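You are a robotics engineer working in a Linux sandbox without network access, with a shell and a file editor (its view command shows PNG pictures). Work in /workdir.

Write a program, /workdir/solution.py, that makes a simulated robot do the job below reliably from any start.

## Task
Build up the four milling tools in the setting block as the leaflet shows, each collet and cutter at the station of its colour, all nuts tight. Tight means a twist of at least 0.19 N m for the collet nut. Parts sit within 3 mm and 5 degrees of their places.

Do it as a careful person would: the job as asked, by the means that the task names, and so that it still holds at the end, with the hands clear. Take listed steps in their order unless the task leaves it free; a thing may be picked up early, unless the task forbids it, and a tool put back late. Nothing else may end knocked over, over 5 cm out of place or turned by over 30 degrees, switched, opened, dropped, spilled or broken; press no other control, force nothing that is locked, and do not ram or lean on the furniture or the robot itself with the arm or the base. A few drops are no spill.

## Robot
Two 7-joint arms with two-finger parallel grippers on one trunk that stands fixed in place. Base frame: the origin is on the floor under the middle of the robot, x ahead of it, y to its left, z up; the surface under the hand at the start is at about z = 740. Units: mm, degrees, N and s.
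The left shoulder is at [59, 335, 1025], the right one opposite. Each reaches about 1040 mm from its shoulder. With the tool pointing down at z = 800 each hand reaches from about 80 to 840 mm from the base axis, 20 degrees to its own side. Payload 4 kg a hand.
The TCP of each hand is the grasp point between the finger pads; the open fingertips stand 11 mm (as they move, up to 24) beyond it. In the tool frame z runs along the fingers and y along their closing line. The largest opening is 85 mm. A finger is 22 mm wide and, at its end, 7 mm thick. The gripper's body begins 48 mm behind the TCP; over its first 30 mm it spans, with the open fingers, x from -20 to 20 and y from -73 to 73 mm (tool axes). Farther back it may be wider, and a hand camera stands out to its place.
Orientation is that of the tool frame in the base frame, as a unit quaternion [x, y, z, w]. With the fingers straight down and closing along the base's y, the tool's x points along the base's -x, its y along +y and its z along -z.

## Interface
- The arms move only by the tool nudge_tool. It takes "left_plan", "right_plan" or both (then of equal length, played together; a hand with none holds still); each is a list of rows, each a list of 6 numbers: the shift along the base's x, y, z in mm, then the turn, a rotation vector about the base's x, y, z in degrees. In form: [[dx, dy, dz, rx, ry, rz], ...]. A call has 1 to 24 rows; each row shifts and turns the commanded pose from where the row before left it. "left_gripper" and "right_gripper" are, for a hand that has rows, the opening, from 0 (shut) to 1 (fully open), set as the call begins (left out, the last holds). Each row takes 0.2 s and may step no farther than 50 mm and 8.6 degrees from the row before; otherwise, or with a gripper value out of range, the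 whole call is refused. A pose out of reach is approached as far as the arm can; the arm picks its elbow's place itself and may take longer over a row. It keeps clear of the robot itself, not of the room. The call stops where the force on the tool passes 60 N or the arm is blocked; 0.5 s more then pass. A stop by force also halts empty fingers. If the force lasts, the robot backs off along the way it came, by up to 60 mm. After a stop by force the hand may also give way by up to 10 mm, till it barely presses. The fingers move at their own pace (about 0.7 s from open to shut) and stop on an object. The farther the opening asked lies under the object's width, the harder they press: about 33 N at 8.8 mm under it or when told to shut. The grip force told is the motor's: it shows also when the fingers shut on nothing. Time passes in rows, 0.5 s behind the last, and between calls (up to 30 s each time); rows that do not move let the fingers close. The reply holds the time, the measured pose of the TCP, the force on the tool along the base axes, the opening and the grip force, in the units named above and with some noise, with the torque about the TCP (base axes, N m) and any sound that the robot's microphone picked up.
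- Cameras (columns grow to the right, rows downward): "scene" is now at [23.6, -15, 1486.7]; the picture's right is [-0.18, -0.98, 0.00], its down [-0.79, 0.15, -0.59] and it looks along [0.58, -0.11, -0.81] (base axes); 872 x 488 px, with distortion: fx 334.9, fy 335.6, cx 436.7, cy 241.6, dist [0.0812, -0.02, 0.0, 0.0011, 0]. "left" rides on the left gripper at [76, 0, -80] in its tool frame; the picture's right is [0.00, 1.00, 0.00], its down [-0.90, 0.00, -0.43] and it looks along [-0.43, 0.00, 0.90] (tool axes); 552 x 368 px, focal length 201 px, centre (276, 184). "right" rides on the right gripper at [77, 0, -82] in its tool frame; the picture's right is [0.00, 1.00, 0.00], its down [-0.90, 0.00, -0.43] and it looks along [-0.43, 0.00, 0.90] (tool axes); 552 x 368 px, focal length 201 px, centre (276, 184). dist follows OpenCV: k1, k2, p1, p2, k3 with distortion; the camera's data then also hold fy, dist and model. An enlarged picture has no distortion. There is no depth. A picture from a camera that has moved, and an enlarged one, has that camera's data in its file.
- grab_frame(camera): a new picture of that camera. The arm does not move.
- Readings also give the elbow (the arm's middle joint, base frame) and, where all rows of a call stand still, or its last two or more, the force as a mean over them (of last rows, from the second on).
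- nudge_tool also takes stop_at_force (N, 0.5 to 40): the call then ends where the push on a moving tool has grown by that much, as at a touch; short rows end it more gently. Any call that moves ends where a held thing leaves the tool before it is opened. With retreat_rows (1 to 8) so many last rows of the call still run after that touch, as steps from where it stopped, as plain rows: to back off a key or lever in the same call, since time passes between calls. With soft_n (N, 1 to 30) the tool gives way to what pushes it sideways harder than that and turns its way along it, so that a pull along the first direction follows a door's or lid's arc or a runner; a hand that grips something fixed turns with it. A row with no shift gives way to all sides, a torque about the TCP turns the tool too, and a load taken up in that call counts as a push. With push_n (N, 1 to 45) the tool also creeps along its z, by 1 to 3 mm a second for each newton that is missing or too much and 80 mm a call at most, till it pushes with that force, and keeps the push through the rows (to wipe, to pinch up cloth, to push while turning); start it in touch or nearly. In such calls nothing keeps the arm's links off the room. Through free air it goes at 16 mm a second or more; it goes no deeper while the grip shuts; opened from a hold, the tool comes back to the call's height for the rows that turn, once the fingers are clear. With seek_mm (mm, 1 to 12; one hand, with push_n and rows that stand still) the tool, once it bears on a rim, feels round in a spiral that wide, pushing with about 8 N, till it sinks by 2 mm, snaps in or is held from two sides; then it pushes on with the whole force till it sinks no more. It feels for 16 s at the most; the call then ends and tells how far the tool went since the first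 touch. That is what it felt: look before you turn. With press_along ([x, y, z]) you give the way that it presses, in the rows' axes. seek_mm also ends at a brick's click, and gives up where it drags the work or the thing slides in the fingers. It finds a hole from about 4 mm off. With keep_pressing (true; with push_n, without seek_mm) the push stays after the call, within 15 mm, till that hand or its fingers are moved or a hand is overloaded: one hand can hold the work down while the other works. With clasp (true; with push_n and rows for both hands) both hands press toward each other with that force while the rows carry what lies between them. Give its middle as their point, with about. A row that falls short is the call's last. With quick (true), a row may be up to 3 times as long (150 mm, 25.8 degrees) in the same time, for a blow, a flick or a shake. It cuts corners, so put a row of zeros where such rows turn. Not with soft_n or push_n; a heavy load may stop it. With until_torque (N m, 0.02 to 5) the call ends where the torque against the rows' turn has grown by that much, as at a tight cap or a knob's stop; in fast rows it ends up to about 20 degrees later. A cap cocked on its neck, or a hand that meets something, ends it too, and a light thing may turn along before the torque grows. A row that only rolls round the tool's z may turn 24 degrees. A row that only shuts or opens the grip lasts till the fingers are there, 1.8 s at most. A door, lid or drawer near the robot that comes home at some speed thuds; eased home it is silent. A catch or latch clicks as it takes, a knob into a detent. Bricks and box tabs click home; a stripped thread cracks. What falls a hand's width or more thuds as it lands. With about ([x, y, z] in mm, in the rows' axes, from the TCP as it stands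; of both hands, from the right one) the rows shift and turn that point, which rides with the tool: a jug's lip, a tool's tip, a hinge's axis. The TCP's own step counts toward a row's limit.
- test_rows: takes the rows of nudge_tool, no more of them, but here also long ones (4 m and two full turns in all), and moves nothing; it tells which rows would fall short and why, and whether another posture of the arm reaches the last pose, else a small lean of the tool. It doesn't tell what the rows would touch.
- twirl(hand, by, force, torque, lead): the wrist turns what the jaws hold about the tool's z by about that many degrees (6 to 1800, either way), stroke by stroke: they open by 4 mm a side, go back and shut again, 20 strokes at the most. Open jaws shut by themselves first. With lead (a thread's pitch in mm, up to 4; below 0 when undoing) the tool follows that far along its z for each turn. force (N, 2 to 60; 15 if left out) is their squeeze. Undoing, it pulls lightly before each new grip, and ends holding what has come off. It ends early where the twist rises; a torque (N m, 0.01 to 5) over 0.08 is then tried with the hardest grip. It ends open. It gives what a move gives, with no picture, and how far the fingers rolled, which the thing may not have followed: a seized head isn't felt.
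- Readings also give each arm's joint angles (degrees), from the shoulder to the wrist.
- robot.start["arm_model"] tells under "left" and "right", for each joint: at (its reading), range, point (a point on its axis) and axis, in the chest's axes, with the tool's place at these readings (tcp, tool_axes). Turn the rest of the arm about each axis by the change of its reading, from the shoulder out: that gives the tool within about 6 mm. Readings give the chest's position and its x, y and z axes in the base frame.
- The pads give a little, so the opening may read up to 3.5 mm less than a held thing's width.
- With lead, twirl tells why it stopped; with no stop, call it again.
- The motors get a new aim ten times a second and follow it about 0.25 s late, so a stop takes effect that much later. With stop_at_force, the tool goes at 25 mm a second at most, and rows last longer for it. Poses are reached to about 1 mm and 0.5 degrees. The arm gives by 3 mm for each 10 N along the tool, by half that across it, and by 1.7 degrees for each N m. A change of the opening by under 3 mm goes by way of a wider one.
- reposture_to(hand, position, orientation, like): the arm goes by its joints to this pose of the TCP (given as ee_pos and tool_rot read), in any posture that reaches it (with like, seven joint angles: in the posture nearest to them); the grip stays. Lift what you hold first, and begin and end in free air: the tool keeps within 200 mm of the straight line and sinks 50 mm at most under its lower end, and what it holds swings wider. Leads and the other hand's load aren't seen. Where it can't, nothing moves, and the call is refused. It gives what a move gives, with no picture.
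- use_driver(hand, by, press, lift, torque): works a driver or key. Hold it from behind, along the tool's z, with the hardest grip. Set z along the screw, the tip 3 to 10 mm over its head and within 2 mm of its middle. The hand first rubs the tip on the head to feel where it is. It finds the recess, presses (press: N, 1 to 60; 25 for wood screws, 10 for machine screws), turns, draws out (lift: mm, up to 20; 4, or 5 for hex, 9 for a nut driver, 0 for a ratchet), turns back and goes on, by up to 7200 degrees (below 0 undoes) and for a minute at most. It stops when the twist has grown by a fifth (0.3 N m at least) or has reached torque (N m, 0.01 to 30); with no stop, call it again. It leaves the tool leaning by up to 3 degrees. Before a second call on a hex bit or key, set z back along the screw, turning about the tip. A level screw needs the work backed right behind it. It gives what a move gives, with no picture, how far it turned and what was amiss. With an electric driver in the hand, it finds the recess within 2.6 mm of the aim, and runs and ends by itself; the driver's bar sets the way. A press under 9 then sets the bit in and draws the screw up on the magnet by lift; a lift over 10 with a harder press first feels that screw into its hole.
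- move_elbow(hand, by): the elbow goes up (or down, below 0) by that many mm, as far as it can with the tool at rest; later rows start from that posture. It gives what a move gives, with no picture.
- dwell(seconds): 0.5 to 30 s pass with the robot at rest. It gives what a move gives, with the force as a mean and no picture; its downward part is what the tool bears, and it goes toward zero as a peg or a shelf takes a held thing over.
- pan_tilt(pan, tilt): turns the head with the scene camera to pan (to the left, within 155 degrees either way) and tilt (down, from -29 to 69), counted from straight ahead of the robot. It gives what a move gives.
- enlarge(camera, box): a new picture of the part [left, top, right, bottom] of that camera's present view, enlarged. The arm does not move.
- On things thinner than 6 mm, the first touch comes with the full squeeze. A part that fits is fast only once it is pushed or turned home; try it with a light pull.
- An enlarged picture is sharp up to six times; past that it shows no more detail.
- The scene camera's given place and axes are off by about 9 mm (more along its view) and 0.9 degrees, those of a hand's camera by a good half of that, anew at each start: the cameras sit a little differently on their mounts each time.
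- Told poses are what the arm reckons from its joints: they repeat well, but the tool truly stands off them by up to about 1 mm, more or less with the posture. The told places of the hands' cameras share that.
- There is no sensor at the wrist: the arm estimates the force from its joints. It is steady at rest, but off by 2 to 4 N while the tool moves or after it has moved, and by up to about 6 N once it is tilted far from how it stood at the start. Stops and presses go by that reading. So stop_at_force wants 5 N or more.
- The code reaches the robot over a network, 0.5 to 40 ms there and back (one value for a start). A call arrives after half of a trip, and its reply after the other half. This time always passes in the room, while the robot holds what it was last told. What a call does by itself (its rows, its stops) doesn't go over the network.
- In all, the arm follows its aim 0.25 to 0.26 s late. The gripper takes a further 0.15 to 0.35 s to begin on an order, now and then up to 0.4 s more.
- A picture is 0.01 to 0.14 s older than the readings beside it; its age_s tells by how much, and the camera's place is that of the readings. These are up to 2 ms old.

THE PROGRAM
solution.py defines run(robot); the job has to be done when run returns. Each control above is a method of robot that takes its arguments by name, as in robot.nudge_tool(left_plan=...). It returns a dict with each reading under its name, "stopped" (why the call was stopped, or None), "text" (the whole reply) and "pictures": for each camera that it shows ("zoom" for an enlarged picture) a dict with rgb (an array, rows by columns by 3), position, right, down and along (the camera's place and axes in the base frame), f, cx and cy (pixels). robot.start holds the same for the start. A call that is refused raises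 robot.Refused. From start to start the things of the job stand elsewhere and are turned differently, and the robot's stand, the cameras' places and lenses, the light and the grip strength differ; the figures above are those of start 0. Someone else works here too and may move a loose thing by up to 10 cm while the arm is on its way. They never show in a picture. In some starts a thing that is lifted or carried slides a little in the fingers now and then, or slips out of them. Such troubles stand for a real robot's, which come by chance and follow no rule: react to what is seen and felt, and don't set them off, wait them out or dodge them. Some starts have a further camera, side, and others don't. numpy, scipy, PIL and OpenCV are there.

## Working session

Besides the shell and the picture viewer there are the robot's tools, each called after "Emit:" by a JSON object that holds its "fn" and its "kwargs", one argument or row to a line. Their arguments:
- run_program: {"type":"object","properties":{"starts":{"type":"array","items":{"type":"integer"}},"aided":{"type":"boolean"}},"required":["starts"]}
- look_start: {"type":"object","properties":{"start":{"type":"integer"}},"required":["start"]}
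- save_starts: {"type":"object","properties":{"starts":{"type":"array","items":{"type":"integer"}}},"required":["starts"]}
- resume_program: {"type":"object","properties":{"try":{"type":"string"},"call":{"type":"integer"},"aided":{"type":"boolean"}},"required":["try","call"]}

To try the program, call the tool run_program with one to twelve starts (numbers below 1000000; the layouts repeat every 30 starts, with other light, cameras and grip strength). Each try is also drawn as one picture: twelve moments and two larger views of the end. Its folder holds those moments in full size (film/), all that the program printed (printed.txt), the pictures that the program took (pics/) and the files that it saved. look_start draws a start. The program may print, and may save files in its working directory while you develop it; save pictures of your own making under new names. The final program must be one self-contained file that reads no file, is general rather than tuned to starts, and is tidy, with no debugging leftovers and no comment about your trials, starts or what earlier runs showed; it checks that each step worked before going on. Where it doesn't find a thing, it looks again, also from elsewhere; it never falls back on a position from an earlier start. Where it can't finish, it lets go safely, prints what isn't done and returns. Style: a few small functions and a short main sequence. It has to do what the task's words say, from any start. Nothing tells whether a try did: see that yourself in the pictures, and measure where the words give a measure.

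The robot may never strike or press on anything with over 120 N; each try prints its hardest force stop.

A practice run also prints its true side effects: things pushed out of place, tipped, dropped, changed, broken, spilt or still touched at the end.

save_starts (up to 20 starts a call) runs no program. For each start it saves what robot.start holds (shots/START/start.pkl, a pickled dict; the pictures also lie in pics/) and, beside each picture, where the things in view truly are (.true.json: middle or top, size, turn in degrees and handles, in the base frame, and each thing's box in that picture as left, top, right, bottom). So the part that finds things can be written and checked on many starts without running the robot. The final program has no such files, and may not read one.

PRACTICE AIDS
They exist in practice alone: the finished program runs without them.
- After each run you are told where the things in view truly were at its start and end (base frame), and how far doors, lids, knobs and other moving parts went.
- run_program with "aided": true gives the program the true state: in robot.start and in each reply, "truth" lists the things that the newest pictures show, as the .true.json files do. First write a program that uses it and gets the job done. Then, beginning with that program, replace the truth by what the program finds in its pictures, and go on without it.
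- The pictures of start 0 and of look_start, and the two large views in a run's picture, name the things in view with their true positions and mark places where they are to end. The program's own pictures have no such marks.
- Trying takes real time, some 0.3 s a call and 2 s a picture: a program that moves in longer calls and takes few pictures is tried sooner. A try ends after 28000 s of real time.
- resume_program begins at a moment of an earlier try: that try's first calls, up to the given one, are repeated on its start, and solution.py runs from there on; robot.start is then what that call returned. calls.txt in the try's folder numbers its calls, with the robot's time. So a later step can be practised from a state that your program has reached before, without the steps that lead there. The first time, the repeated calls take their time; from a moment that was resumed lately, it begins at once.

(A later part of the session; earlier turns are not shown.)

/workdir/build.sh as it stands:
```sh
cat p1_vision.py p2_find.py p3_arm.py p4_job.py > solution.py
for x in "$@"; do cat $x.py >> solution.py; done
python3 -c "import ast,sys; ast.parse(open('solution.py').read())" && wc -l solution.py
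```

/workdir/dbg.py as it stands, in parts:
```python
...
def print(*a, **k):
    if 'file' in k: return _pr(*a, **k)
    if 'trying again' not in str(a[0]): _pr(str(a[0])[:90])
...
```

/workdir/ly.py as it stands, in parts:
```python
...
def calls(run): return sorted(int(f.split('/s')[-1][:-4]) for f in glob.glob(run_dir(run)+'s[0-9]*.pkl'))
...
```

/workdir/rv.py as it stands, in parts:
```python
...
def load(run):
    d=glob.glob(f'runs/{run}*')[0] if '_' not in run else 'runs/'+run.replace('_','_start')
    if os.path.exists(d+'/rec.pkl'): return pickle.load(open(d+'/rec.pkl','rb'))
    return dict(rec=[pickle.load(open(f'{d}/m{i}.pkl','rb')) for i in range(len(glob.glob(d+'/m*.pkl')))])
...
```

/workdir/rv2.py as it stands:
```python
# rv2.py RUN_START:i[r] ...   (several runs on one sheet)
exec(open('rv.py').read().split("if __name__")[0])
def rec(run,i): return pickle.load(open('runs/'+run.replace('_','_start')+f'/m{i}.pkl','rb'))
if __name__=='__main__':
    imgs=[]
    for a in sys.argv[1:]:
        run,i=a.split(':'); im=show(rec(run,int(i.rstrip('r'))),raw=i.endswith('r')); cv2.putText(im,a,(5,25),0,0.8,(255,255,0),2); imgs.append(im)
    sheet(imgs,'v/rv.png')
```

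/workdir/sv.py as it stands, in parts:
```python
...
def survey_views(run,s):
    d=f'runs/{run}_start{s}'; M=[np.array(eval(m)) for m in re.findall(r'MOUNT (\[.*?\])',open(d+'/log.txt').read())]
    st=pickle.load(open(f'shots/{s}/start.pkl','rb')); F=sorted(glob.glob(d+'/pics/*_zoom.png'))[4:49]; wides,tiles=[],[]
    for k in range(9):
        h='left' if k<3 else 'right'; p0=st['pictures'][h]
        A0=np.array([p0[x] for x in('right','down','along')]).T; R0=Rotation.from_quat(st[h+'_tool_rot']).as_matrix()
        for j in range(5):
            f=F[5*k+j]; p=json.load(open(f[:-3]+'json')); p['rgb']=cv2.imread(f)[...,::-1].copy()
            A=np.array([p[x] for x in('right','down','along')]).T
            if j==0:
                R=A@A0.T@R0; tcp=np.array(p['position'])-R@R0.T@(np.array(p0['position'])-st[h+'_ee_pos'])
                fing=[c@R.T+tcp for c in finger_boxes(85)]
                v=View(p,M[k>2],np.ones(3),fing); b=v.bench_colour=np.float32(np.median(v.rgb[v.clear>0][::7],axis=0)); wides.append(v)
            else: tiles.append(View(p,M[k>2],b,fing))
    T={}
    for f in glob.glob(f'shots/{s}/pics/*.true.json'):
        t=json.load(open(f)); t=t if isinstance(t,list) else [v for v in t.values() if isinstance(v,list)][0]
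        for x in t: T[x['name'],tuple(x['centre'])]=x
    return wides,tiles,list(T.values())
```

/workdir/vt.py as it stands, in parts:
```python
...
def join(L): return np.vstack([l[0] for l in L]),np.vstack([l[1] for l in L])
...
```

```bash
cd /workdir && for s in 181 182 183 186 187 189 190 192 196; do echo "== $s"; cat runs/023_start$s/printed.txt; grep "^.\{0,12\} X t\|notyet\|END" runs/023_start$s/log.txt | cut -c1-150; done; grep -n "cutter" runs/023_start196/log.txt | grep -v genexpr | cut -c1-190 | tail -40
```

```text
== 181
[406 1045] END real 2086 cpu 121 MB 358
== 182
[132 180] X transfer the holder slipped out of the fingers
[168 296] notyet holder green
[176 313] X transfer the holder slipped out of the fingers
[372 636] X transfer the cutter slipped out of the fingers
[468 1051] X transfer the nut slipped out of the fingers
[532 1381] END real 2667 cpu 327 MB 359
== 183
[161 211] X transfer the collet is not where it was
[421 1068] END real 2086 cpu 125 MB 369
== 186
[408 1038] END real 2032 cpu 118 MB 365
== 187
[391 1031] END real 2158 cpu 122 MB 357
== 189
[399 1036] END real 2063 cpu 115 MB 365
== 190
[408 1040] END real 2158 cpu 119 MB 358
== 192
[400 1056] END real 2180 cpu 124 MB 362
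== 196
[123 154] X transfer the holder is not where it was
[229 329] X transfer the collet slipped out of the fingers
[445 1119] END real 2307 cpu 170 MB 358
27:[82 54]  S cutter red 1 0.91@758,-332 0.15@570,18 0.14@854,-83
28:[82 54]  S cutter blue 1 1.03@736,-430 0.13@853,-82 0.10@1035,-841
29:[82 54]  S cutter green 1 0.92@768,-283 0.30@429,-486 0.24@435,-453
30:[82 54]  S cutter yellow 1 0.76@747,-381 0.38@661,-370 0.36@663,-402
214:[263 366] PLAN cutter red right [ 756.3 -332.   823.1    0.     8.     0. ] [629.4 -36.9 881.3   0.    8.    0. ] seat
216:[265 373]  M 39 sight cutter q 0.63 p 0.71 moved [-2.4  1.6 -0. ] at [ 755.3 -330.4  743.8] err [ 0.3 -0.4 -0.2] tilt 0.0/0
221:[271 383]  M 40 check_load cutter q 0.65 p 0.69 moved [-0.8 -0.3 -1.3] at [629.9 -37.  878.2] err [-0.1 -0.8 -0.8] tilt 0.2/0
234:[282 395]  M 42 seated cutter q 0.36 p 0.92 moved [ 0.3  0.3 -0.1] at [631.1 -36.8 801.9] err [-0.1 -0.9 -0.1] tilt 0.3/0
235:[282 395] DONE cutter red
236:[283 395] PLAN cutter blue right [ 734.7 -430.7  823.3   10.     8.     0. ] [ 628.7 -113.3  881.3   10.     8.     0. ] seat
238:[285 401]  M 43 sight cutter q 0.68 p 0.79 moved [-2.   2.7  0.1] at [ 733.9 -427.8  744. ] err [-0.1  0.2  0. ] tilt 0.0/0
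243:[291 412]  M 44 check_load cutter q 0.71 p 0.73 moved [-0.5 -0.2 -1.2] at [ 629.1 -114.8  876.3] err [-1.  -0.8 -0.7] tilt 0.1/0
252:[298 422]  M 46 seated cutter q 0.48 p 0.92 moved [ 0.6  0.7 -0.1] at [ 630.8 -112.2  801.9] err [ 0.6 -0.2 -0.1] tilt 0.4/0
253:[298 422] DONE cutter blue
254:[299 422] PLAN cutter green right [ 765.9 -283.9  822.8   30.    16.     0. ] [ 628.1 -189.4  881.    30.    16.     0. ] seat
256:[301 427]  M 47 sight cutter q 0.61 p 0.62 moved [-2.2  1.3  0. ] at [ 765.9 -281.3  743.8] err [-0.1 -0.3 -0.2] tilt 0.0/0
261:[307 437]  M 48 check_load cutter q 0.44 p 0.46 moved [-0.1  0.  -0. ] at [ 629.7 -187.9  879.2] err [-0.3  0.1 -0.8] tilt 0.1/0
273:[317 448]  M 50 seated cutter q 0.44 p 0.77 moved [0.5 0.5 0.2] at [ 630.9 -187.5  802.2] err [-0.3 -0.7  0.2] tilt 0.5/0
274:[317 448] DONE cutter green
275:[318 448] PLAN cutter yellow right [ 745.3 -381.3  823.3   10.     8.     0. ] [ 628.9 -265.   881.3   10.     8.     0. ] seat
277:[320 453]  M 51 sight cutter q 0.72 p 0.71 moved [-2.5  2.1 -0. ] at [ 744.1 -379.   744. ] err [ 0.1  0.  -0. ] tilt 0.0/0
282:[326 463]  M 52 check_load cutter q 0.59 p 0.67 moved [ 0.8 -0.4  1.3] at [ 630.2 -264.2  879.9] err [ 0.2 -0.  -0.1] tilt 0.2/0
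295:[337 475]  M 54 seated cutter q 0.58 p 0.90 moved [0.3 0.1 0.2] at [ 630.9 -264.9  802.2] err [-0.2  0.1  0.2] tilt 0.2/0
296:[337 475] DONE cutter yellow
307:[348 497]  M 57 check_station cutter q 0.68 p 0.25 moved [-0.6  0.4  0.1] at [630.1 -36.7 802.1] err [-0.9 -0.7  0.1] tilt 0.0/0
336:[374 664]  M 63 check_station cutter q 0.81 p 0.00 moved [-0.3  0.4  0.5] at [ 629.9 -112.6  802.5] err [-0.1 -0.6  0.5] tilt 0.0/0
367:[402 820]  M 69 check_station cutter q 0.65 p 0.73 moved [-0.1  0.1  0.1] at [ 630.3 -187.9  802.1] err [-0.7 -0.9  0.1] tilt 0.0/0
398:[430 978]  M 75 check_station cutter q 0.68 p 0.90 moved [-0.2  0.   0.3] at [ 630.4 -265.   802.3] err [-0.6  0.   0.3] tilt 0.0/0
```

View /workdir/runs/023_start196/film.png

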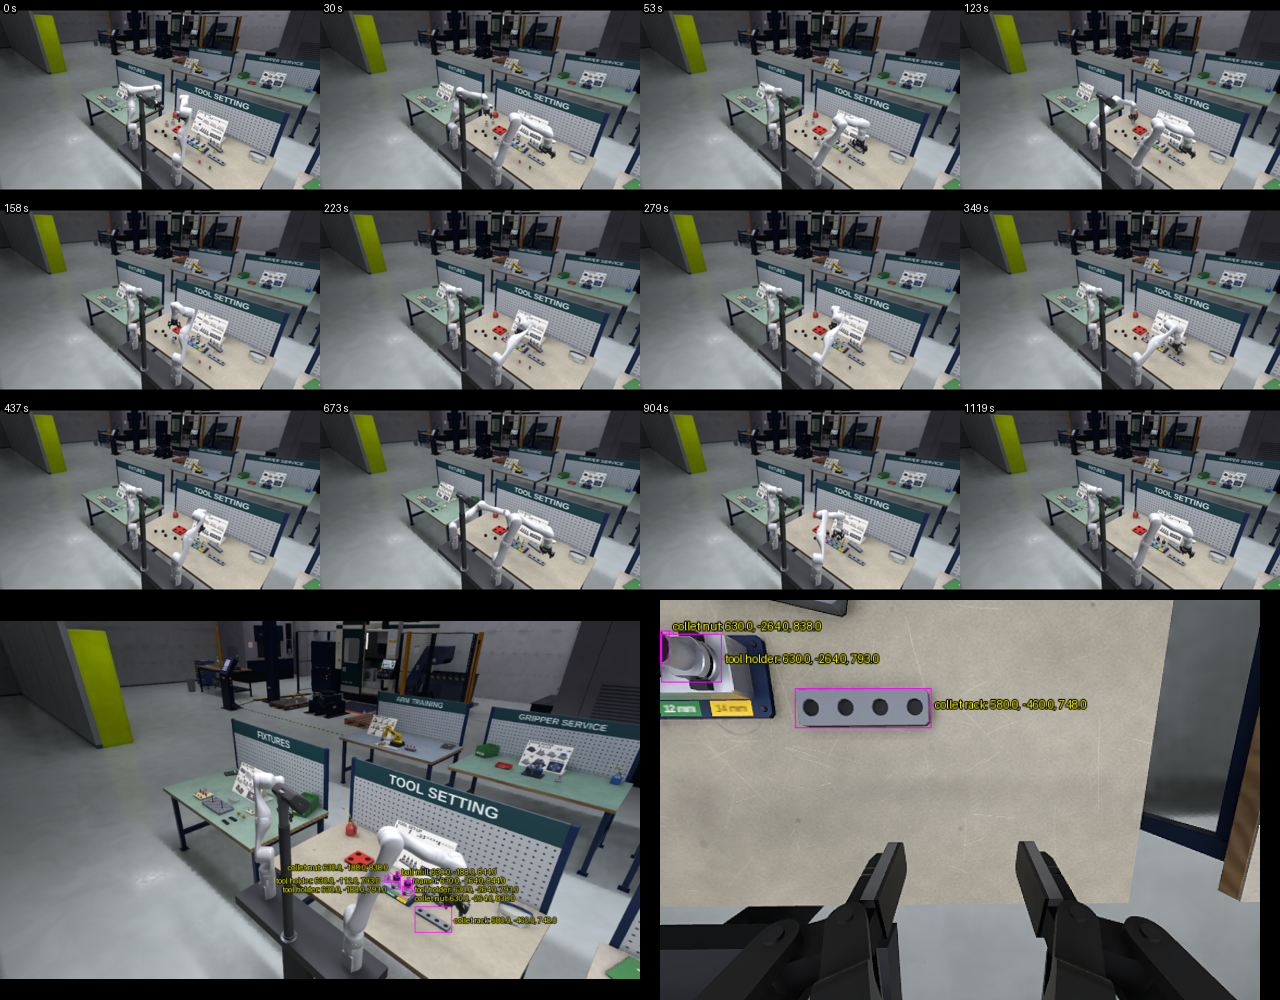

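```bash
cd /workdir && ls runs/023_start196/pics | tail -8; python3 - <<'EOF'
import pickle,glob
for i in range(60,80):
    try: r=pickle.load(open(f'runs/023_start196/m{i}.pkl','rb'))
    except Exception as e: continue
    print(i,r['who'],[ (t['name'],t['centre'],t.get('tilt')) for t in r['truth'] if t['name']=='end mill'])
EOF
python3 rv2.py 023_196:66r 023_196:72r 023_196:69r 023_196:78r
```

```text
475_zoom.json
475_zoom.png
481_zoom.json
481_zoom.png
483_zoom.json
483_zoom.png
490_zoom.json
490_zoom.png
60 screw_down [('end mill', [630.0, -112.0, 844.0], 0)]
61 sight [('end mill', [630.0, -112.0, 844.0], 0)]
62 check_load [('end mill', [630.0, -112.0, 844.0], 0)]
63 check_station [('end mill', [630.0, -112.0, 844.0], 0)]
64 seated [('end mill', [630.0, -112.0, 844.0], 0)]
65 sight [('end mill', [630.0, -112.0, 844.0], 0)]
66 screw_down [('end mill', [630.0, -112.0, 844.0], 0)]
67 sight [('end mill', [630.0, -112.0, 844.0], 0)]
68 check_load [('end mill', [630.0, -112.0, 844.0], 0)]
69 check_station [('end mill', [630.0, -112.0, 844.0], 0)]
70 seated [('end mill', [630.0, -112.0, 844.0], 0)]
71 sight [('end mill', [630.0, -112.0, 844.0], 0)]
72 screw_down [('end mill', [630.0, -112.0, 844.0], 0)]
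73 sight [('end mill', [630.0, -112.0, 844.0], 0)]
74 check_load [('end mill', [630.0, -112.0, 844.0], 0)]
75 check_station [('end mill', [630.0, -112.0, 844.0], 0)]
76 seated [('end mill', [630.0, -112.0, 844.0], 0)]
77 sight [('end mill', [630.0, -112.0, 844.0], 0)]
78 screw_down [('end mill', [630.0, -112.0, 844.0], 0)]
```

```bash
cd /workdir && bash build.sh && grep -n -i "truth\|pickle\|open(\|DEV\|debug\|start [0-9]" solution.py; python3 -m pyflakes solution.py 2>&1 | head; cp solution.py final_candidate1.py; md5sum solution.py
```

```text
1444 solution.py
python3.13: No module named pyflakes
d8699c1234fb61a139b071a57fc066e9  solution.py
```

Emit:
{"fn": "run_program", "kwargs": {
  "starts": [20,21,22,23,24,25,26,27,28],
  "aided": false
}}

```text
start 20: the program ran to its end; ended at 1044 s after 401 calls; force stops 0; side effects: none; picture: runs/024_start20/film.png
truly, at the start (base frame, mm): tool holder middle [647.0, -56.0, 780.0], turned -126.0 degrees; red collet middle [440.0, -467.0, 758.0], turned 39.0 degrees; twist drill middle [733.0, -491.0, 786.0], turned -84.0 degrees; tool holder middle [871.0, 18.0, 780.0], turned -12.0 degrees; blue collet middle [512.0, -418.0, 758.0], turned 110.0 degrees; end mill middle [744.0, -590.0, 786.0], turned -84.0 degrees; tool holder middle [856.0, 120.0, 780.0], turned 105.0 degrees; green collet middle [675.0, -647.0, 758.0], turned 178.0 degrees; ball mill middle [728.0, -441.0, 786.0], turned -84.0 degrees; tool holder middle [772.0, -248.0, 780.0], turned 177.0 degrees; yellow collet middle [657.0, -473.0, 758.0], turned -98.0 degrees; reamer middle [738.0, -540.0, 786.0], turned -84.0 degrees; collet nut middle [633.0, 293.0, 753.0], turned -45.0 degrees; collet nut middle [431.0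, 124.0, 753.0], turned 132.0 degrees; collet nut middle [478.0, -90.0, 753.0], turned 51.0 degrees; collet nut middle [536.0, 36.0, 753.0], turned -102.0 degrees
truly, at the end (base frame, mm): tool holder middle [630.0, -288.0, 793.0], turned -88.0 degrees; tool holder middle [630.0, -212.0, 793.0], turned -89.0 degrees; end mill middle [630.0, -212.0, 844.0], turned -54.0 degrees; tool holder middle [630.0, -136.0, 793.0], turned 88.0 degrees; ball mill middle [630.0, -288.0, 844.0], turned -85.0 degrees; tool holder middle [630.0, -364.0, 793.0], turned 91.0 degrees; yellow collet middle [631.0, -364.0, 828.0], turned -101.0 degrees; reamer middle [630.0, -364.0, 844.0], turned -83.0 degrees; collet nut middle [630.0, -136.0, 838.0], turned 60.0 degrees; collet nut middle [630.0, -212.0, 838.0], turned -57.0 degrees; collet nut middle [630.0, -364.0, 838.0], turned 162.0 degrees; collet nut middle [630.0, -288.0, 838.0], turned 68.0 degrees; collet rack middle [580.0, -560.0, 748.0], turned -90.0 degrees; shank rack middle [735.0, -515.0, 754.0], turned -84.0 degrees

start 21: the program ran to its end; ended at 1026 s after 395 calls; force stops 0; side effects: none; picture: runs/024_start21/film.png
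truly, at the start (base frame, mm): tool holder middle [722.0, 290.0, 780.0], turned 118.0 degrees; red collet middle [641.0, -368.0, 758.0], turned 105.0 degrees; twist drill middle [711.0, -326.0, 786.0], turned -84.0 degrees; tool holder middle [419.0, -55.0, 780.0], turned 119.0 degrees; blue collet middle [451.0, -345.0, 758.0], turned 166.0 degrees; end mill middle [721.0, -425.0, 786.0], turned -84.0 degrees; tool holder middle [702.0, -16.0, 780.0], turned -60.0 degrees; green collet middle [439.0, -418.0, 758.0], turned 118.0 degrees; ball mill middle [706.0, -276.0, 786.0], turned -84.0 degrees; tool holder middle [687.0, -163.0, 780.0], turned -76.0 degrees; yellow collet middle [524.0, -414.0, 762.0], turned -94.0 degrees; reamer middle [716.0, -375.0, 786.0], turned -84.0 degrees; collet nut middle [345.0, 257.0, 753.0], turned -148.0 degrees; collet nut middle [383.0, 161.0, 753.0], turned 165.0 degrees; collet nut middle [422.0, 48.0, 753.0], turned -15.0 degrees; collet nut middle [495.0, -11.0, 753.0], turned -96.0 degrees
truly, at the end (base frame, mm): tool holder middle [580.0, -36.0, 793.0], turned 91.0 degrees; twist drill middle [580.0, -36.0, 844.0], turned -83.0 degrees; tool holder middle [580.0, -189.0, 793.0], turned 91.0 degrees; end mill middle [581.0, -111.0, 844.0], turned -84.0 degrees; tool holder middle [580.0, -112.0, 793.0], turned -89.0 degrees; ball mill middle [580.0, -188.0, 844.0], turned -84.0 degrees; tool holder middle [580.0, -264.0, 793.0], turned -89.0 degrees; yellow collet middle [580.0, -265.0, 828.0], turned -94.0 degrees; reamer middle [580.0, -265.0, 844.0], turned -84.0 degrees; collet nut middle [580.0, -36.0, 838.0], turned -41.0 degrees; collet nut middle [580.0, -112.0, 838.0], turned -88.0 degrees; collet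 nut middle [580.0, -189.0, 838.0], turned 89.0 degrees; collet nut middle [580.0, -264.0, 838.0], turned 40.0 degrees; collet rack middle [522.0, -439.0, 748.0], turned -93.0 degrees; shank rack middle [713.0, -350.0, 754.0], turned -84.0 degrees

start 22: the program ran to its end; ended at 1522 s after 605 calls; force stops 0; side effects: none; picture: runs/024_start22/film.png
truly, at the start (base frame, mm): tool holder middle [768.0, -77.0, 780.0], turned -48.0 degrees; red collet middle [645.0, -495.0, 758.0], turned -10.0 degrees; twist drill middle [763.0, -469.0, 786.0], turned -117.0 degrees; tool holder middle [717.0, 303.0, 780.0], turned 48.0 degrees; blue collet middle [449.0, -425.0, 758.0], turned 134.0 degrees; end mill middle [718.0, -558.0, 786.0], turned -117.0 degrees; tool holder middle [426.0, -212.0, 780.0], turned 23.0 degrees; green collet middle [515.0, -671.0, 758.0], turned -16.0 degrees; ball mill middle [785.0, -424.0, 786.0], turned -117.0 degrees; tool holder middle [500.0, 249.0, 780.0], turned 16.0 degrees; yellow collet middle [524.0, -370.0, 758.0], turned 128.0 degrees; reamer middle [740.0, -514.0, 786.0], turned -117.0 degrees; collet nut middle [530.0, 163.0, 753.0], turned -5.0 degrees; collet nut middle [530.0, -12.0, 753.0], turned 175.0 degrees; collet nut middle [571.0, 56.0, 753.0], turned -5.0 degrees; collet nut middle [537.0, -139.0, 753.0], turned -121.0 degrees
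truly, at the end (base frame, mm): tool holder middle [630.0, -238.0, 793.0], turned 91.0 degrees; red collet middle [630.0, -86.0, 828.0], turned -9.0 degrees; twist drill middle [631.0, -86.0, 844.0], turned -114.0 degrees; tool holder middle [630.0, -86.0, 793.0], turned 91.0 degrees; blue collet middle [631.0, -162.0, 828.0], turned 137.0 degrees; end mill middle [631.0, -162.0, 844.0], turned -112.0 degrees; tool holder middle [630.0, -314.0, 793.0], turned 89.0 degrees; green collet middle [630.0, -237.0, 828.0], turned -15.0 degrees; ball mill middle [630.0, -237.0, 844.0], turned -117.0 degrees; tool holder middle [630.0, -162.0, 793.0], turned -88.0 degrees; yellow collet middle [630.0, -314.0, 828.0], turned 124.0 degrees; reamer middle [631.0, -314.0, 844.0], turned -118.0 degrees; collet nut middle [630.0, -86.0, 838.0], turned 109.0 degrees; collet nut middle [630.0, -238.0, 838.0], turned -92.0 degrees; collet nut middle [630.0, -162.0, 838.0], turned 108.0 degrees; collet nut middle [630.0, -314.0, 838.0], turned -11.0 degrees
green station: the holder slipped out of the fingers; trying again
green station: the holder is not in its station; trying again

start 23: the program ran to its end; ended at 1045 s after 397 calls; force stops 0; side effects: none; picture: runs/024_start23/film.png
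truly, at the start (base frame, mm): tool holder middle [433.0, -73.0, 780.0], turned 27.0 degrees; red collet middle [477.0, -341.0, 758.0], turned -154.0 degrees; twist drill middle [705.0, -356.0, 786.0], turned -97.0 degrees; tool holder middle [755.0, 13.0, 780.0], turned -173.0 degrees; blue collet middle [526.0, -255.0, 758.0], turned -73.0 degrees; end mill middle [693.0, -455.0, 786.0], turned -97.0 degrees; tool holder middle [514.0, 331.0, 780.0], turned 125.0 degrees; green collet middle [454.0, -527.0, 758.0], turned 152.0 degrees; ball mill middle [711.0, -307.0, 786.0], turned -97.0 degrees; tool holder middle [468.0, 2.0, 780.0], turned 83.0 degrees; yellow collet middle [415.0, -299.0, 758.0], turned -23.0 degrees; reamer middle [699.0, -406.0, 786.0], turned -97.0 degrees; collet nut middle [657.0, 367.0, 753.0], turned -109.0 degrees; collet nut middle [487.0, 212.0, 753.0], turned -94.0 degrees; collet nut middle [586.0, 108.0, 753.0], turned -94.0 degrees; collet nut middle [487.0, 93.0, 753.0], turned -166.0 degrees
truly, at the end (base frame, mm): tool holder middle [630.0, -214.0, 793.0], turned 90.0 degrees; red collet middle [630.0, 14.0, 828.0], turned -151.0 degrees; twist drill middle [630.0, 14.0, 844.0], turned -100.0 degrees; tool holder middle [630.0, -62.0, 793.0], turned -91.0 degrees; end mill middle [630.0, -62.0, 844.0], turned -95.0 degrees; tool holder middle [630.0, 14.0, 793.0], turned 90.0 degrees; green collet middle [630.0, -138.0, 828.0], turned 158.0 degrees; ball mill middle [630.0, -138.0, 844.0], turned -97.0 degrees; tool holder middle [630.0, -138.0, 793.0], turned 90.0 degrees; yellow collet middle [630.0, -214.0, 828.0], turned -27.0 degrees; reamer middle [630.0, -214.0, 844.0], turned -98.0 degrees; collet nut middle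 [630.0, 14.0, 838.0], turned -3.0 degrees; collet nut middle [630.0, -62.0, 838.0], turned 85.0 degrees; collet nut middle [630.0, -138.0, 838.0], turned 86.0 degrees; collet nut middle [630.0, -214.0, 838.0], turned 12.0 degrees; collet rack middle [580.0, -410.0, 748.0], turned -90.0 degrees

start 24: the program ran to its end; ended at 1108 s after 461 calls; force stops 0; side effects: none; picture: runs/024_start24/film.png
truly, at the start (base frame, mm): tool holder middle [739.0, -190.0, 780.0], turned -116.0 degrees; red collet middle [392.0, -387.0, 758.0], turned -34.0 degrees; twist drill middle [749.0, -333.0, 786.0], turned -79.0 degrees; tool holder middle [410.0, 213.0, 780.0], turned -23.0 degrees; blue collet middle [493.0, -228.0, 758.0], turned 51.0 degrees; end mill middle [768.0, -432.0, 786.0], turned -79.0 degrees; tool holder middle [762.0, -55.0, 780.0], turned 97.0 degrees; green collet middle [509.0, -569.0, 758.0], turned 157.0 degrees; ball mill middle [740.0, -284.0, 786.0], turned -79.0 degrees; tool holder middle [533.0, -96.0, 780.0], turned 143.0 degrees; yellow collet middle [520.0, -330.0, 758.0], turned -154.0 degrees; reamer middle [759.0, -382.0, 786.0], turned -79.0 degrees; collet nut middle [704.0, 290.0, 753.0], turned 147.0 degrees; collet nut middle [534.0, 219.0, 753.0], turned 1.0 degrees; collet nut middle [578.0, 140.0, 753.0], turned 108.0 degrees; collet nut middle [434.0, 34.0, 753.0], turned -66.0 degrees
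truly, at the end (base frame, mm): tool holder middle [630.0, -264.0, 793.0], turned -88.0 degrees; twist drill middle [630.0, -36.0, 844.0], turned -79.0 degrees; tool holder middle [630.0, -36.0, 793.0], turned -89.0 degrees; blue collet middle [630.0, -111.0, 828.0], turned 51.0 degrees; end mill middle [630.0, -111.0, 844.0], turned -80.0 degrees; tool holder middle [630.0, -112.0, 793.0], turned 91.0 degrees; ball mill middle [629.0, -188.0, 844.0], turned -77.0 degrees; tool holder middle [630.0, -188.0, 793.0], turned 91.0 degrees; yellow collet middle [630.0, -264.0, 828.0], turned -156.0 degrees; reamer middle [630.0, -264.0, 844.0], turned -77.0 degrees; collet nut middle [630.0, -36.0, 838.0], turned -105.0 degrees; collet nut middle [630.0, -112.0, 838.0], turned -176.0 degrees; collet nut middle [630.0, -188.0, 838.0], turned -70.0 degrees; collet nut middle [630.0, -264.0, 838.0], turned 154.0 degrees; collet rack middle [580.0, -460.0, 748.0], turned -90.0 degrees
red station: the collet slipped out of the fingers; trying again
yellow station: the nut is not in its station; trying again
yellow station: the nut slipped out of the fingers; trying again

start 25: the program ran to its end; ended at 1075 s after 401 calls; force stops 0; side effects: none; picture: runs/024_start25/film.png
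truly, at the start (base frame, mm): tool holder middle [753.0, 302.0, 780.0], turned -115.0 degrees; red collet middle [580.0, -485.0, 762.0], turned -90.0 degrees; twist drill middle [661.0, -455.0, 786.0], turned -87.0 degrees; tool holder middle [828.0, 207.0, 780.0], turned -172.0 degrees; blue collet middle [373.0, -356.0, 758.0], turned 128.0 degrees; end mill middle [667.0, -555.0, 786.0], turned -87.0 degrees; tool holder middle [580.0, 368.0, 780.0], turned 4.0 degrees; green collet middle [524.0, -602.0, 758.0], turned 136.0 degrees; ball mill middle [658.0, -405.0, 786.0], turned -87.0 degrees; tool holder middle [822.0, 132.0, 780.0], turned -50.0 degrees; yellow collet middle [580.0, -435.0, 762.0], turned -90.0 degrees; reamer middle [664.0, -505.0, 786.0], turned -87.0 degrees; collet nut middle [592.0, 278.0, 753.0], turned -117.0 degrees; collet nut middle [578.0, 191.0, 753.0], turned -76.0 degrees; collet nut middle [580.0, 53.0, 753.0], turned 172.0 degrees; collet nut middle [476.0, -42.0, 753.0], turned 15.0 degrees
truly, at the end (base frame, mm): tool holder middle [630.0, -112.0, 793.0], turned -89.0 degrees; red collet middle [630.0, -36.0, 828.0], turned -86.0 degrees; twist drill middle [630.0, -36.0, 844.0], turned -87.0 degrees; tool holder middle [630.0, -188.0, 793.0], turned 91.0 degrees; blue collet middle [630.0, -112.0, 828.0], turned 126.0 degrees; end mill middle [630.0, -112.0, 844.0], turned -89.0 degrees; tool holder middle [630.0, -36.0, 793.0], turned -89.0 degrees; green collet middle [631.0, -188.0, 828.0], turned 135.0 degrees; ball mill middle [631.0, -188.0, 844.0], turned -86.0 degrees; tool holder middle [630.0, -264.0, 793.0], turned -92.0 degrees; yellow collet middle [630.0, -265.0, 828.0], turned -88.0 degrees; reamer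 middle [630.0, -265.0, 844.0], turned -89.0 degrees; collet nut middle [630.0, -36.0, 838.0], turned 66.0 degrees; collet nut middle [630.0, -112.0, 838.0], turned 26.0 degrees; collet nut middle [630.0, -188.0, 838.0], turned -86.0 degrees; collet nut middle [630.0, -264.0, 838.0], turned 166.0 degrees

start 26: the program ran to its end; ended at 1189 s after 449 calls; force stops 0; side effects: none; picture: runs/024_start26/film.png
truly, at the start (base frame, mm): tool holder middle [796.0, -130.0, 780.0], turned 13.0 degrees; red collet middle [573.0, -512.0, 762.0], turned -90.0 degrees; twist drill middle [743.0, -392.0, 786.0], turned -104.0 degrees; tool holder middle [716.0, -147.0, 780.0], turned -37.0 degrees; blue collet middle [414.0, -491.0, 758.0], turned -75.0 degrees; end mill middle [718.0, -489.0, 786.0], turned -104.0 degrees; tool holder middle [721.0, -23.0, 780.0], turned -7.0 degrees; green collet middle [548.0, -674.0, 758.0], turned 156.0 degrees; ball mill middle [755.0, -344.0, 786.0], turned -104.0 degrees; tool holder middle [462.0, -180.0, 780.0], turned -45.0 degrees; yellow collet middle [514.0, -398.0, 758.0], turned -62.0 degrees; reamer middle [730.0, -441.0, 786.0], turned -104.0 degrees; collet nut middle [552.0, 291.0, 753.0], turned -148.0 degrees; collet nut middle [502.0, 219.0, 753.0], turned -92.0 degrees; collet nut middle [407.0, 52.0, 753.0], turned -3.0 degrees; collet nut middle [506.0, -21.0, 753.0], turned -159.0 degrees
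truly, at the end (base frame, mm): tool holder middle [630.0, -162.0, 793.0], turned 89.0 degrees; twist drill middle [631.0, -86.0, 844.0], turned -92.0 degrees; tool holder middle [630.0, -238.0, 793.0], turned -91.0 degrees; end mill middle [631.0, -161.0, 844.0], turned -105.0 degrees; tool holder middle [630.0, -86.0, 793.0], turned 92.0 degrees; ball mill middle [630.0, -238.0, 844.0], turned -106.0 degrees; tool holder middle [630.0, -314.0, 793.0], turned -92.0 degrees; yellow collet middle [630.0, -314.0, 828.0], turned -63.0 degrees; reamer middle [630.0, -314.0, 844.0], turned -109.0 degrees; collet nut middle [630.0, -86.0, 838.0], turned -36.0 degrees; collet nut middle [630.0, -162.0, 838.0], turned 18.0 degrees; collet nut middle [630.0, -238.0, 838.0], turned 107.0 degrees; collet nut middle [630.0, -314.0, 838.0], turned -79.0 degrees; collet rack middle [573.0, -487.0, 748.0], turned -90.0 degrees; shank rack middle [736.0, -416.0, 754.0], turned -104.0 degrees
yellow station: the holder slipped out of the fingers; trying again
yellow station: the holder has been turned; trying again
yellow station: the nut is not where it was; trying again

start 27: the program ran to its end; ended at 1153 s after 469 calls; force stops 0; side effects: none; picture: runs/024_start27/film.png
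truly, at the start (base frame, mm): tool holder middle [849.0, 80.0, 780.0], turned -158.0 degrees; red collet middle [381.0, -490.0, 758.0], turned -170.0 degrees; twist drill middle [743.0, -424.0, 786.0], turned -62.0 degrees; tool holder middle [768.0, -152.0, 780.0], turned 150.0 degrees; blue collet middle [419.0, -370.0, 758.0], turned -59.0 degrees; end mill middle [790.0, -513.0, 786.0], turned -62.0 degrees; tool holder middle [474.0, -132.0, 780.0], turned -43.0 degrees; green collet middle [656.0, -509.0, 758.0], turned -10.0 degrees; ball mill middle [720.0, -380.0, 786.0], turned -62.0 degrees; tool holder middle [728.0, -231.0, 780.0], turned 0.0 degrees; yellow collet middle [573.0, -477.0, 762.0], turned -89.0 degrees; reamer middle [767.0, -469.0, 786.0], turned -62.0 degrees; collet nut middle [458.0, 152.0, 753.0], turned 133.0 degrees; collet nut middle [563.0, 44.0, 753.0], turned -103.0 degrees; collet nut middle [413.0, 60.0, 753.0], turned 139.0 degrees; collet nut middle [521.0, -27.0, 753.0], turned -105.0 degrees
truly, at the end (base frame, mm): tool holder middle [630.0, -86.0, 793.0], turned -90.0 degrees; tool holder middle [630.0, -239.0, 793.0], turned 89.0 degrees; end mill middle [630.0, -162.0, 844.0], turned -44.0 degrees; tool holder middle [630.0, -162.0, 793.0], turned -90.0 degrees; ball mill middle [630.0, -238.0, 844.0], turned -51.0 degrees; tool holder middle [630.0, -315.0, 793.0], turned -89.0 degrees; yellow collet middle [630.0, -315.0, 828.0], turned -99.0 degrees; reamer middle [630.0, -315.0, 844.0], turned -61.0 degrees; collet nut middle [630.0, -86.0, 838.0], turned -121.0 degrees; collet nut middle [630.0, -239.0, 838.0], turned -9.0 degrees; collet nut middle [630.0, -162.0, 838.0], turned 14.0 degrees; collet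 nut middle [630.0, -315.0, 838.0], turned 72.0 degrees; collet rack middle [573.0, -502.0, 748.0], turned -89.0 degrees; shank rack middle [754.0, -447.0, 754.0], turned -62.0 degrees
green station: the cutter slipped out of the fingers; trying again
blue station: the nut slipped out of the fingers; trying again

start 28: the program ran to its end; ended at 1042 s after 399 calls; force stops 0; side effects: none; picture: runs/024_start28/film.png
truly, at the start (base frame, mm): tool holder middle [544.0, 332.0, 780.0], turned -140.0 degrees; red collet middle [372.0, -376.0, 758.0], turned 75.0 degrees; twist drill middle [683.0, -389.0, 786.0], turned -101.0 degrees; tool holder middle [640.0, 286.0, 780.0], turned 44.0 degrees; blue collet middle [467.0, -242.0, 758.0], turned 64.0 degrees; end mill middle [663.0, -487.0, 786.0], turned -101.0 degrees; tool holder middle [718.0, -179.0, 780.0], turned -162.0 degrees; green collet middle [463.0, -603.0, 758.0], turned -13.0 degrees; ball mill middle [693.0, -340.0, 786.0], turned -101.0 degrees; tool holder middle [506.0, 153.0, 780.0], turned -41.0 degrees; yellow collet middle [585.0, -363.0, 758.0], turned 146.0 degrees; reamer middle [673.0, -438.0, 786.0], turned -101.0 degrees; collet nut middle [409.0, 149.0, 753.0], turned 91.0 degrees; collet nut middle [446.0, 254.0, 753.0], turned -48.0 degrees; collet nut middle [416.0, -77.0, 753.0], turned -25.0 degrees; collet nut middle [404.0, -2.0, 753.0], turned -138.0 degrees
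truly, at the end (base frame, mm): tool holder middle [580.0, -36.0, 793.0], turned -90.0 degrees; twist drill middle [581.0, -36.0, 844.0], turned -109.0 degrees; tool holder middle [580.0, -112.0, 793.0], turned 90.0 degrees; blue collet middle [580.0, -112.0, 828.0], turned 63.0 degrees; end mill middle [580.0, -112.0, 844.0], turned -102.0 degrees; tool holder middle [580.0, -264.0, 793.0], turned -92.0 degrees; ball mill middle [580.0, -188.0, 844.0], turned -101.0 degrees; tool holder middle [580.0, -188.0, 793.0], turned -89.0 degrees; yellow collet middle [580.0, -264.0, 828.0], turned 133.0 degrees; reamer middle [580.0, -264.0, 844.0], turned -105.0 degrees; collet nut middle [580.0, -112.0, 838.0], turned -102.0 degrees; collet nut middle [580.0, -36.0, 838.0], turned 124.0 degrees; collet nut middle [580.0, -264.0, 838.0], turned 78.0 degrees; collet nut middle [580.0, -188.0, 838.0], turned -34.0 degrees; collet rack middle [530.0, -460.0, 748.0], turned -90.0 degrees; shank rack middle [677.0, -413.0, 754.0], turned -101.0 degrees
```

```bash
cd /workdir && ls runs/024_start20 runs/024_start20/film && tail -25 runs/024_start20/calls.txt | cut -c1-220; ls runs/024_start20/pics/*.png | wc -l; ls runs/024_start20/pics/*.png | tail -45 | xargs -n1 basename | tr '\n' ' '
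```

```text
runs/024_start20:
calls.txt
film
film.png
pics
printed.txt
solution.py

runs/024_start20/film:
00_0s.png
01_29s.png
02_53s.png
03_115s.png
04_152s.png
05_194s.png
06_245s.png
07_307s.png
08_383s.png
09_622s.png
10_839s.png
11_1044s.png
377 894.6 s enlarge
378 895.9 s nudge_tool
379 898.6 s nudge_tool
380 900.3 s nudge_tool
381 900.3 s enlarge
382 905.2 s nudge_tool
383 905.2 s enlarge
384 905.3 s enlarge
385 906.5 s nudge_tool
386 908.4 s nudge_tool
387 909.2 s nudge_tool
388 909.9 s nudge_tool
389 913.2 s nudge_tool
390 914.8 s nudge_tool
391 915.7 s nudge_tool
392 915.8 s enlarge
393 918.1 s nudge_tool
394 918.2 s enlarge
395 920.0 s nudge_tool
396 922.6 s nudge_tool
397 988.8 s twirl
398 1040.0 s twirl
399 1041.2 s nudge_tool
400 1041.2 s enlarge
401 1044.2 s nudge_tool
156
264_zoom.png 275_zoom.png 278_zoom.png 282_zoom.png 284_zoom.png 285_zoom.png 295_zoom.png 298_zoom.png 303_zoom.png 305_zoom.png 306_zoom.png 312_zoom.png 315_zoom.png 320_zoom.png 322_zoom.png 323_zoom.png 329_zoom.png 334_zoom.png 338_zoom.png 341_zoom.png 342_zoom.png 350_zoom.png 354_zoom.png 363_zoom.png 366_zoom.png 370_zoom.png 372_zoom.png 373_zoom.png 379_zoom.png 382_zoom.png 390_zoom.png 393_zoom.png 397_zoom.png 399_zoom.png 400_zoom.png 406_zoom.png 408_zoom.png 417_zoom.png 422_zoom.png 426_zoom.png 428_zoom.png 429_zoom.png 437_zoom.png 439_zoom.png 447_zoom.png 
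```

```bash
cd /workdir && cat > sheet.py <<'EOF'
import sys,glob,cv2,numpy as np,json
rows=[]
for d in sys.argv[2:]:
    d='runs/'+d.replace('_','_start')
    C=[l.split() for l in open(d+'/calls.txt') if l.split() and l.split()[0].isdigit()]
    P=sorted(glob.glob(d+'/pics/*_zoom.png'),key=lambda f:int(f.split('/')[-1].split('_')[0]))
    E=[i for i,c in enumerate(C) if c[3]=='enlarge']; assert len(E)==len(P),(len(E),len(P))
    pic=dict(zip(E,P)); tw=[i for i,c in enumerate(C) if c[3]=='twirl']
    ends=[i for i in tw if i+1 not in tw]; starts=[i for i in tw if i-1 not in tw]
    tiles=[]
    for s,e in list(zip(starts,ends))[-4:]:
        before=[i for i in E if i<s]; k=[before[j] for j in range(len(before)-1,0,-1) if before[j]-before[j-1]==1][0]
        for i in (k,min(i for i in E if i>e)):
            im=cv2.imread(pic[i]); h,w=im.shape[:2]; im=cv2.resize(im[:,w//2-int(h*.4):w//2+int(h*.4)],(176,220),interpolation=cv2.INTER_AREA)
            tiles.append(np.uint8(255*(im/255.)**0.75))
    r=np.hstack(tiles); cv2.putText(r,d.split('start')[1]+f' ({len(ends)})',(3,16),0,.55,(0,255,255),2); rows.append(r)
cv2.imwrite(sys.argv[1],np.vstack(rows))
EOF
python3 sheet.py v/sheetA.png 024_20 024_21 024_22 024_23 024_24 && python3 sheet.py v/sheetB.png 024_25 024_26 024_27 024_28
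```

```text
(no output)
```

View /workdir/v/sheetA.png

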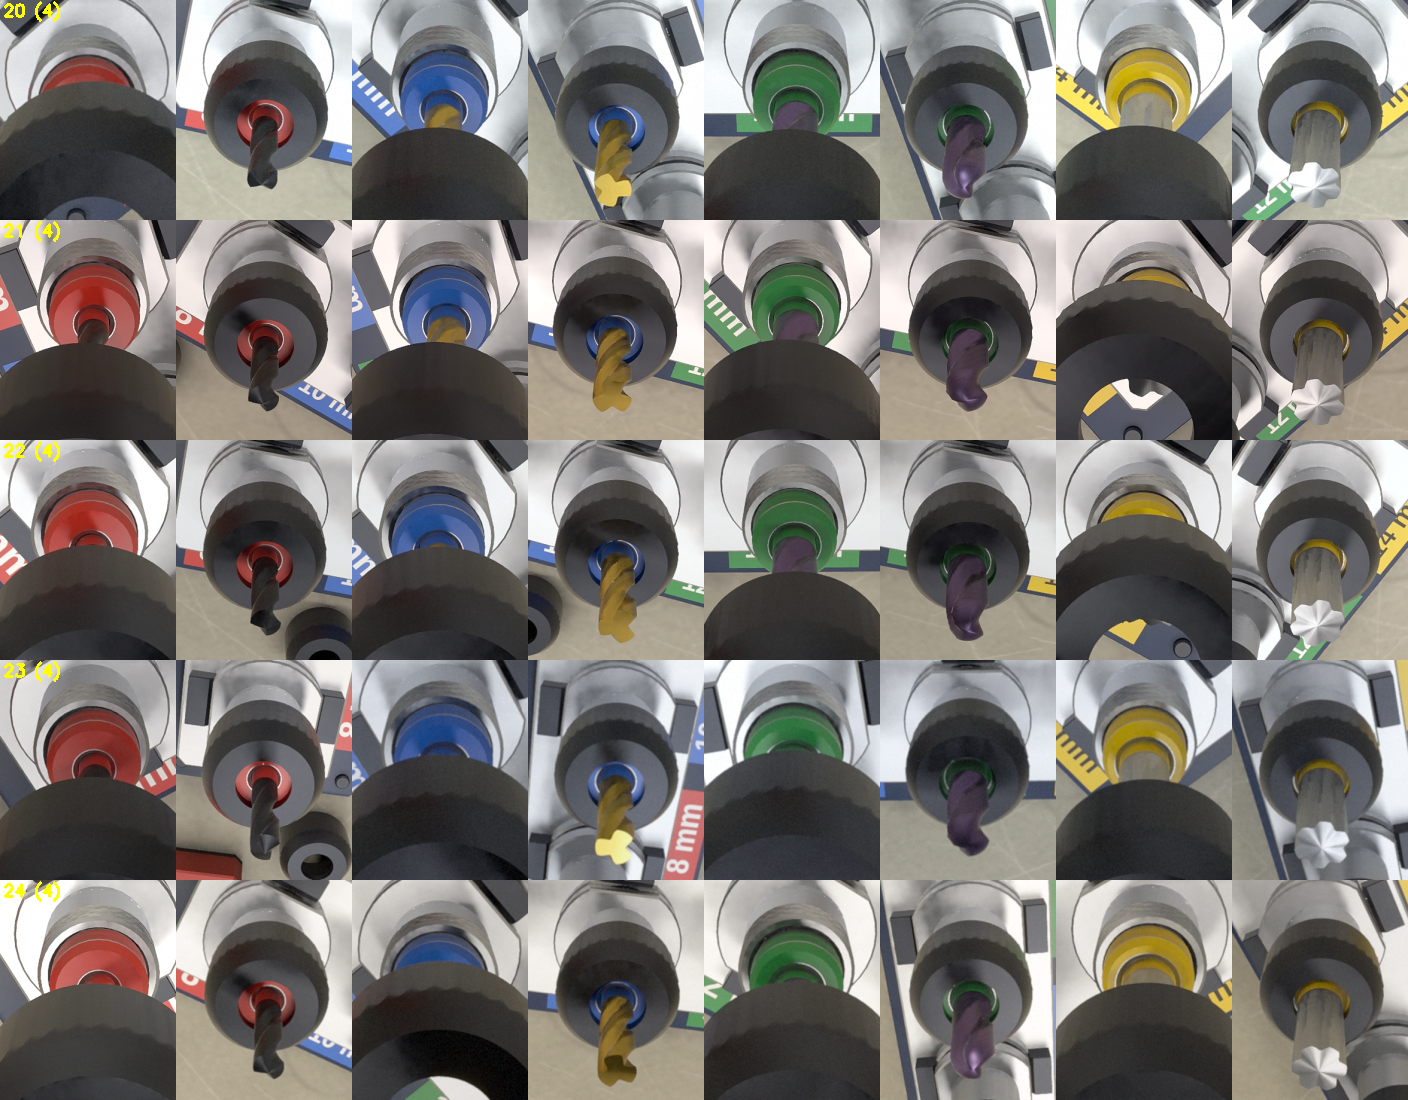

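View /workdir/v/sheetB.png

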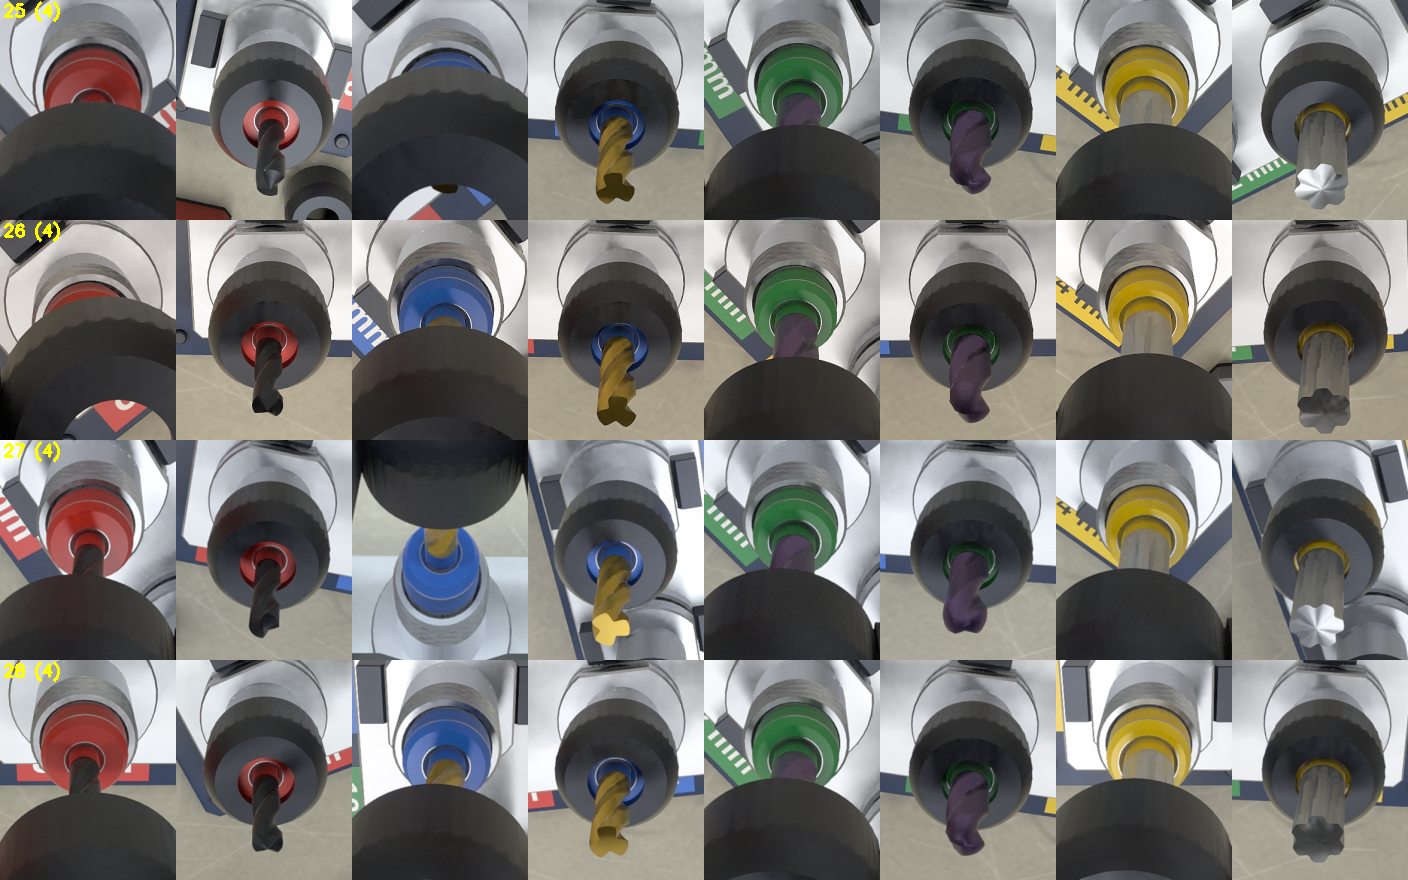

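```bash
cd /workdir && cat > seq.py <<'EOF'
import sys,glob,cv2,numpy as np
d='runs/'+sys.argv[1].replace('_','_start'); a,b=int(sys.argv[2]),int(sys.argv[3]); step=int(sys.argv[4]) if len(sys.argv)>4 else 1
C=[l.split() for l in open(d+'/calls.txt') if l.split() and l.split()[0].isdigit()]
P=sorted(glob.glob(d+'/pics/*_zoom.png'),key=lambda f:int(f.split('/')[-1].split('_')[0]))
E=[c for c in C if c[3]=='enlarge']; T=[]
for c,p in [(c,p) for c,p in zip(E,P) if a<=int(c[0])<=b][::step]:
    im=cv2.resize(cv2.imread(p),(225,150),interpolation=cv2.INTER_AREA); cv2.putText(im,f'{c[0]} {float(c[1]):.0f}s',(2,12),0,.45,(0,0,255),1); T.append(im)
T+= [0*T[0]]*(-len(T)%7); cv2.imwrite('v/seq.png',np.vstack([np.hstack(T[i:i+7]) for i in range(0,len(T),7)])); print(len(T))
EOF
python3 - <<'EOF'
C=[l.split() for l in open('/workdir/runs/024_start22/calls.txt') if l.split() and l.split()[0].isdigit()]
print(' '.join((f'|{c[0]}@{float(c[1]):.0f}|' if int(c[0])%20==0 else '')+c[3][0] for c in C[80:420]).replace(' ',''))
EOF
python3 seq.py 024_22 120 215
```

```text
eentnennneneennnnnn|100@111|enntnennnenneennnnnn|120@150|nnnnnnnnnnnnnnnnetne|140@184|nnnenneeeeeneeeeenen|160@236|etnennnnnnennennnnnt|180@298|nnenennnenennnnnnrtn|200@347|ennnenneneeeeeneeeee|220@396|nenenenenenenenennee|240@482|eeeneeeeeneeeeeneeee|260@490|enneeeeeneeeeeneeeee|280@506|neeeeeneeeeeneeeeene|300@516|eeeeneeeeenenetnennn|320@587|ennennnnnrtnennnnene|340@635|ennnnnnetnennneneenn|360@668|nnnetnennnneneennnnn|380@701|netnennnneneennnnnnn|400@730|nnetnennneneennnnnet|420@767|n
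35
```

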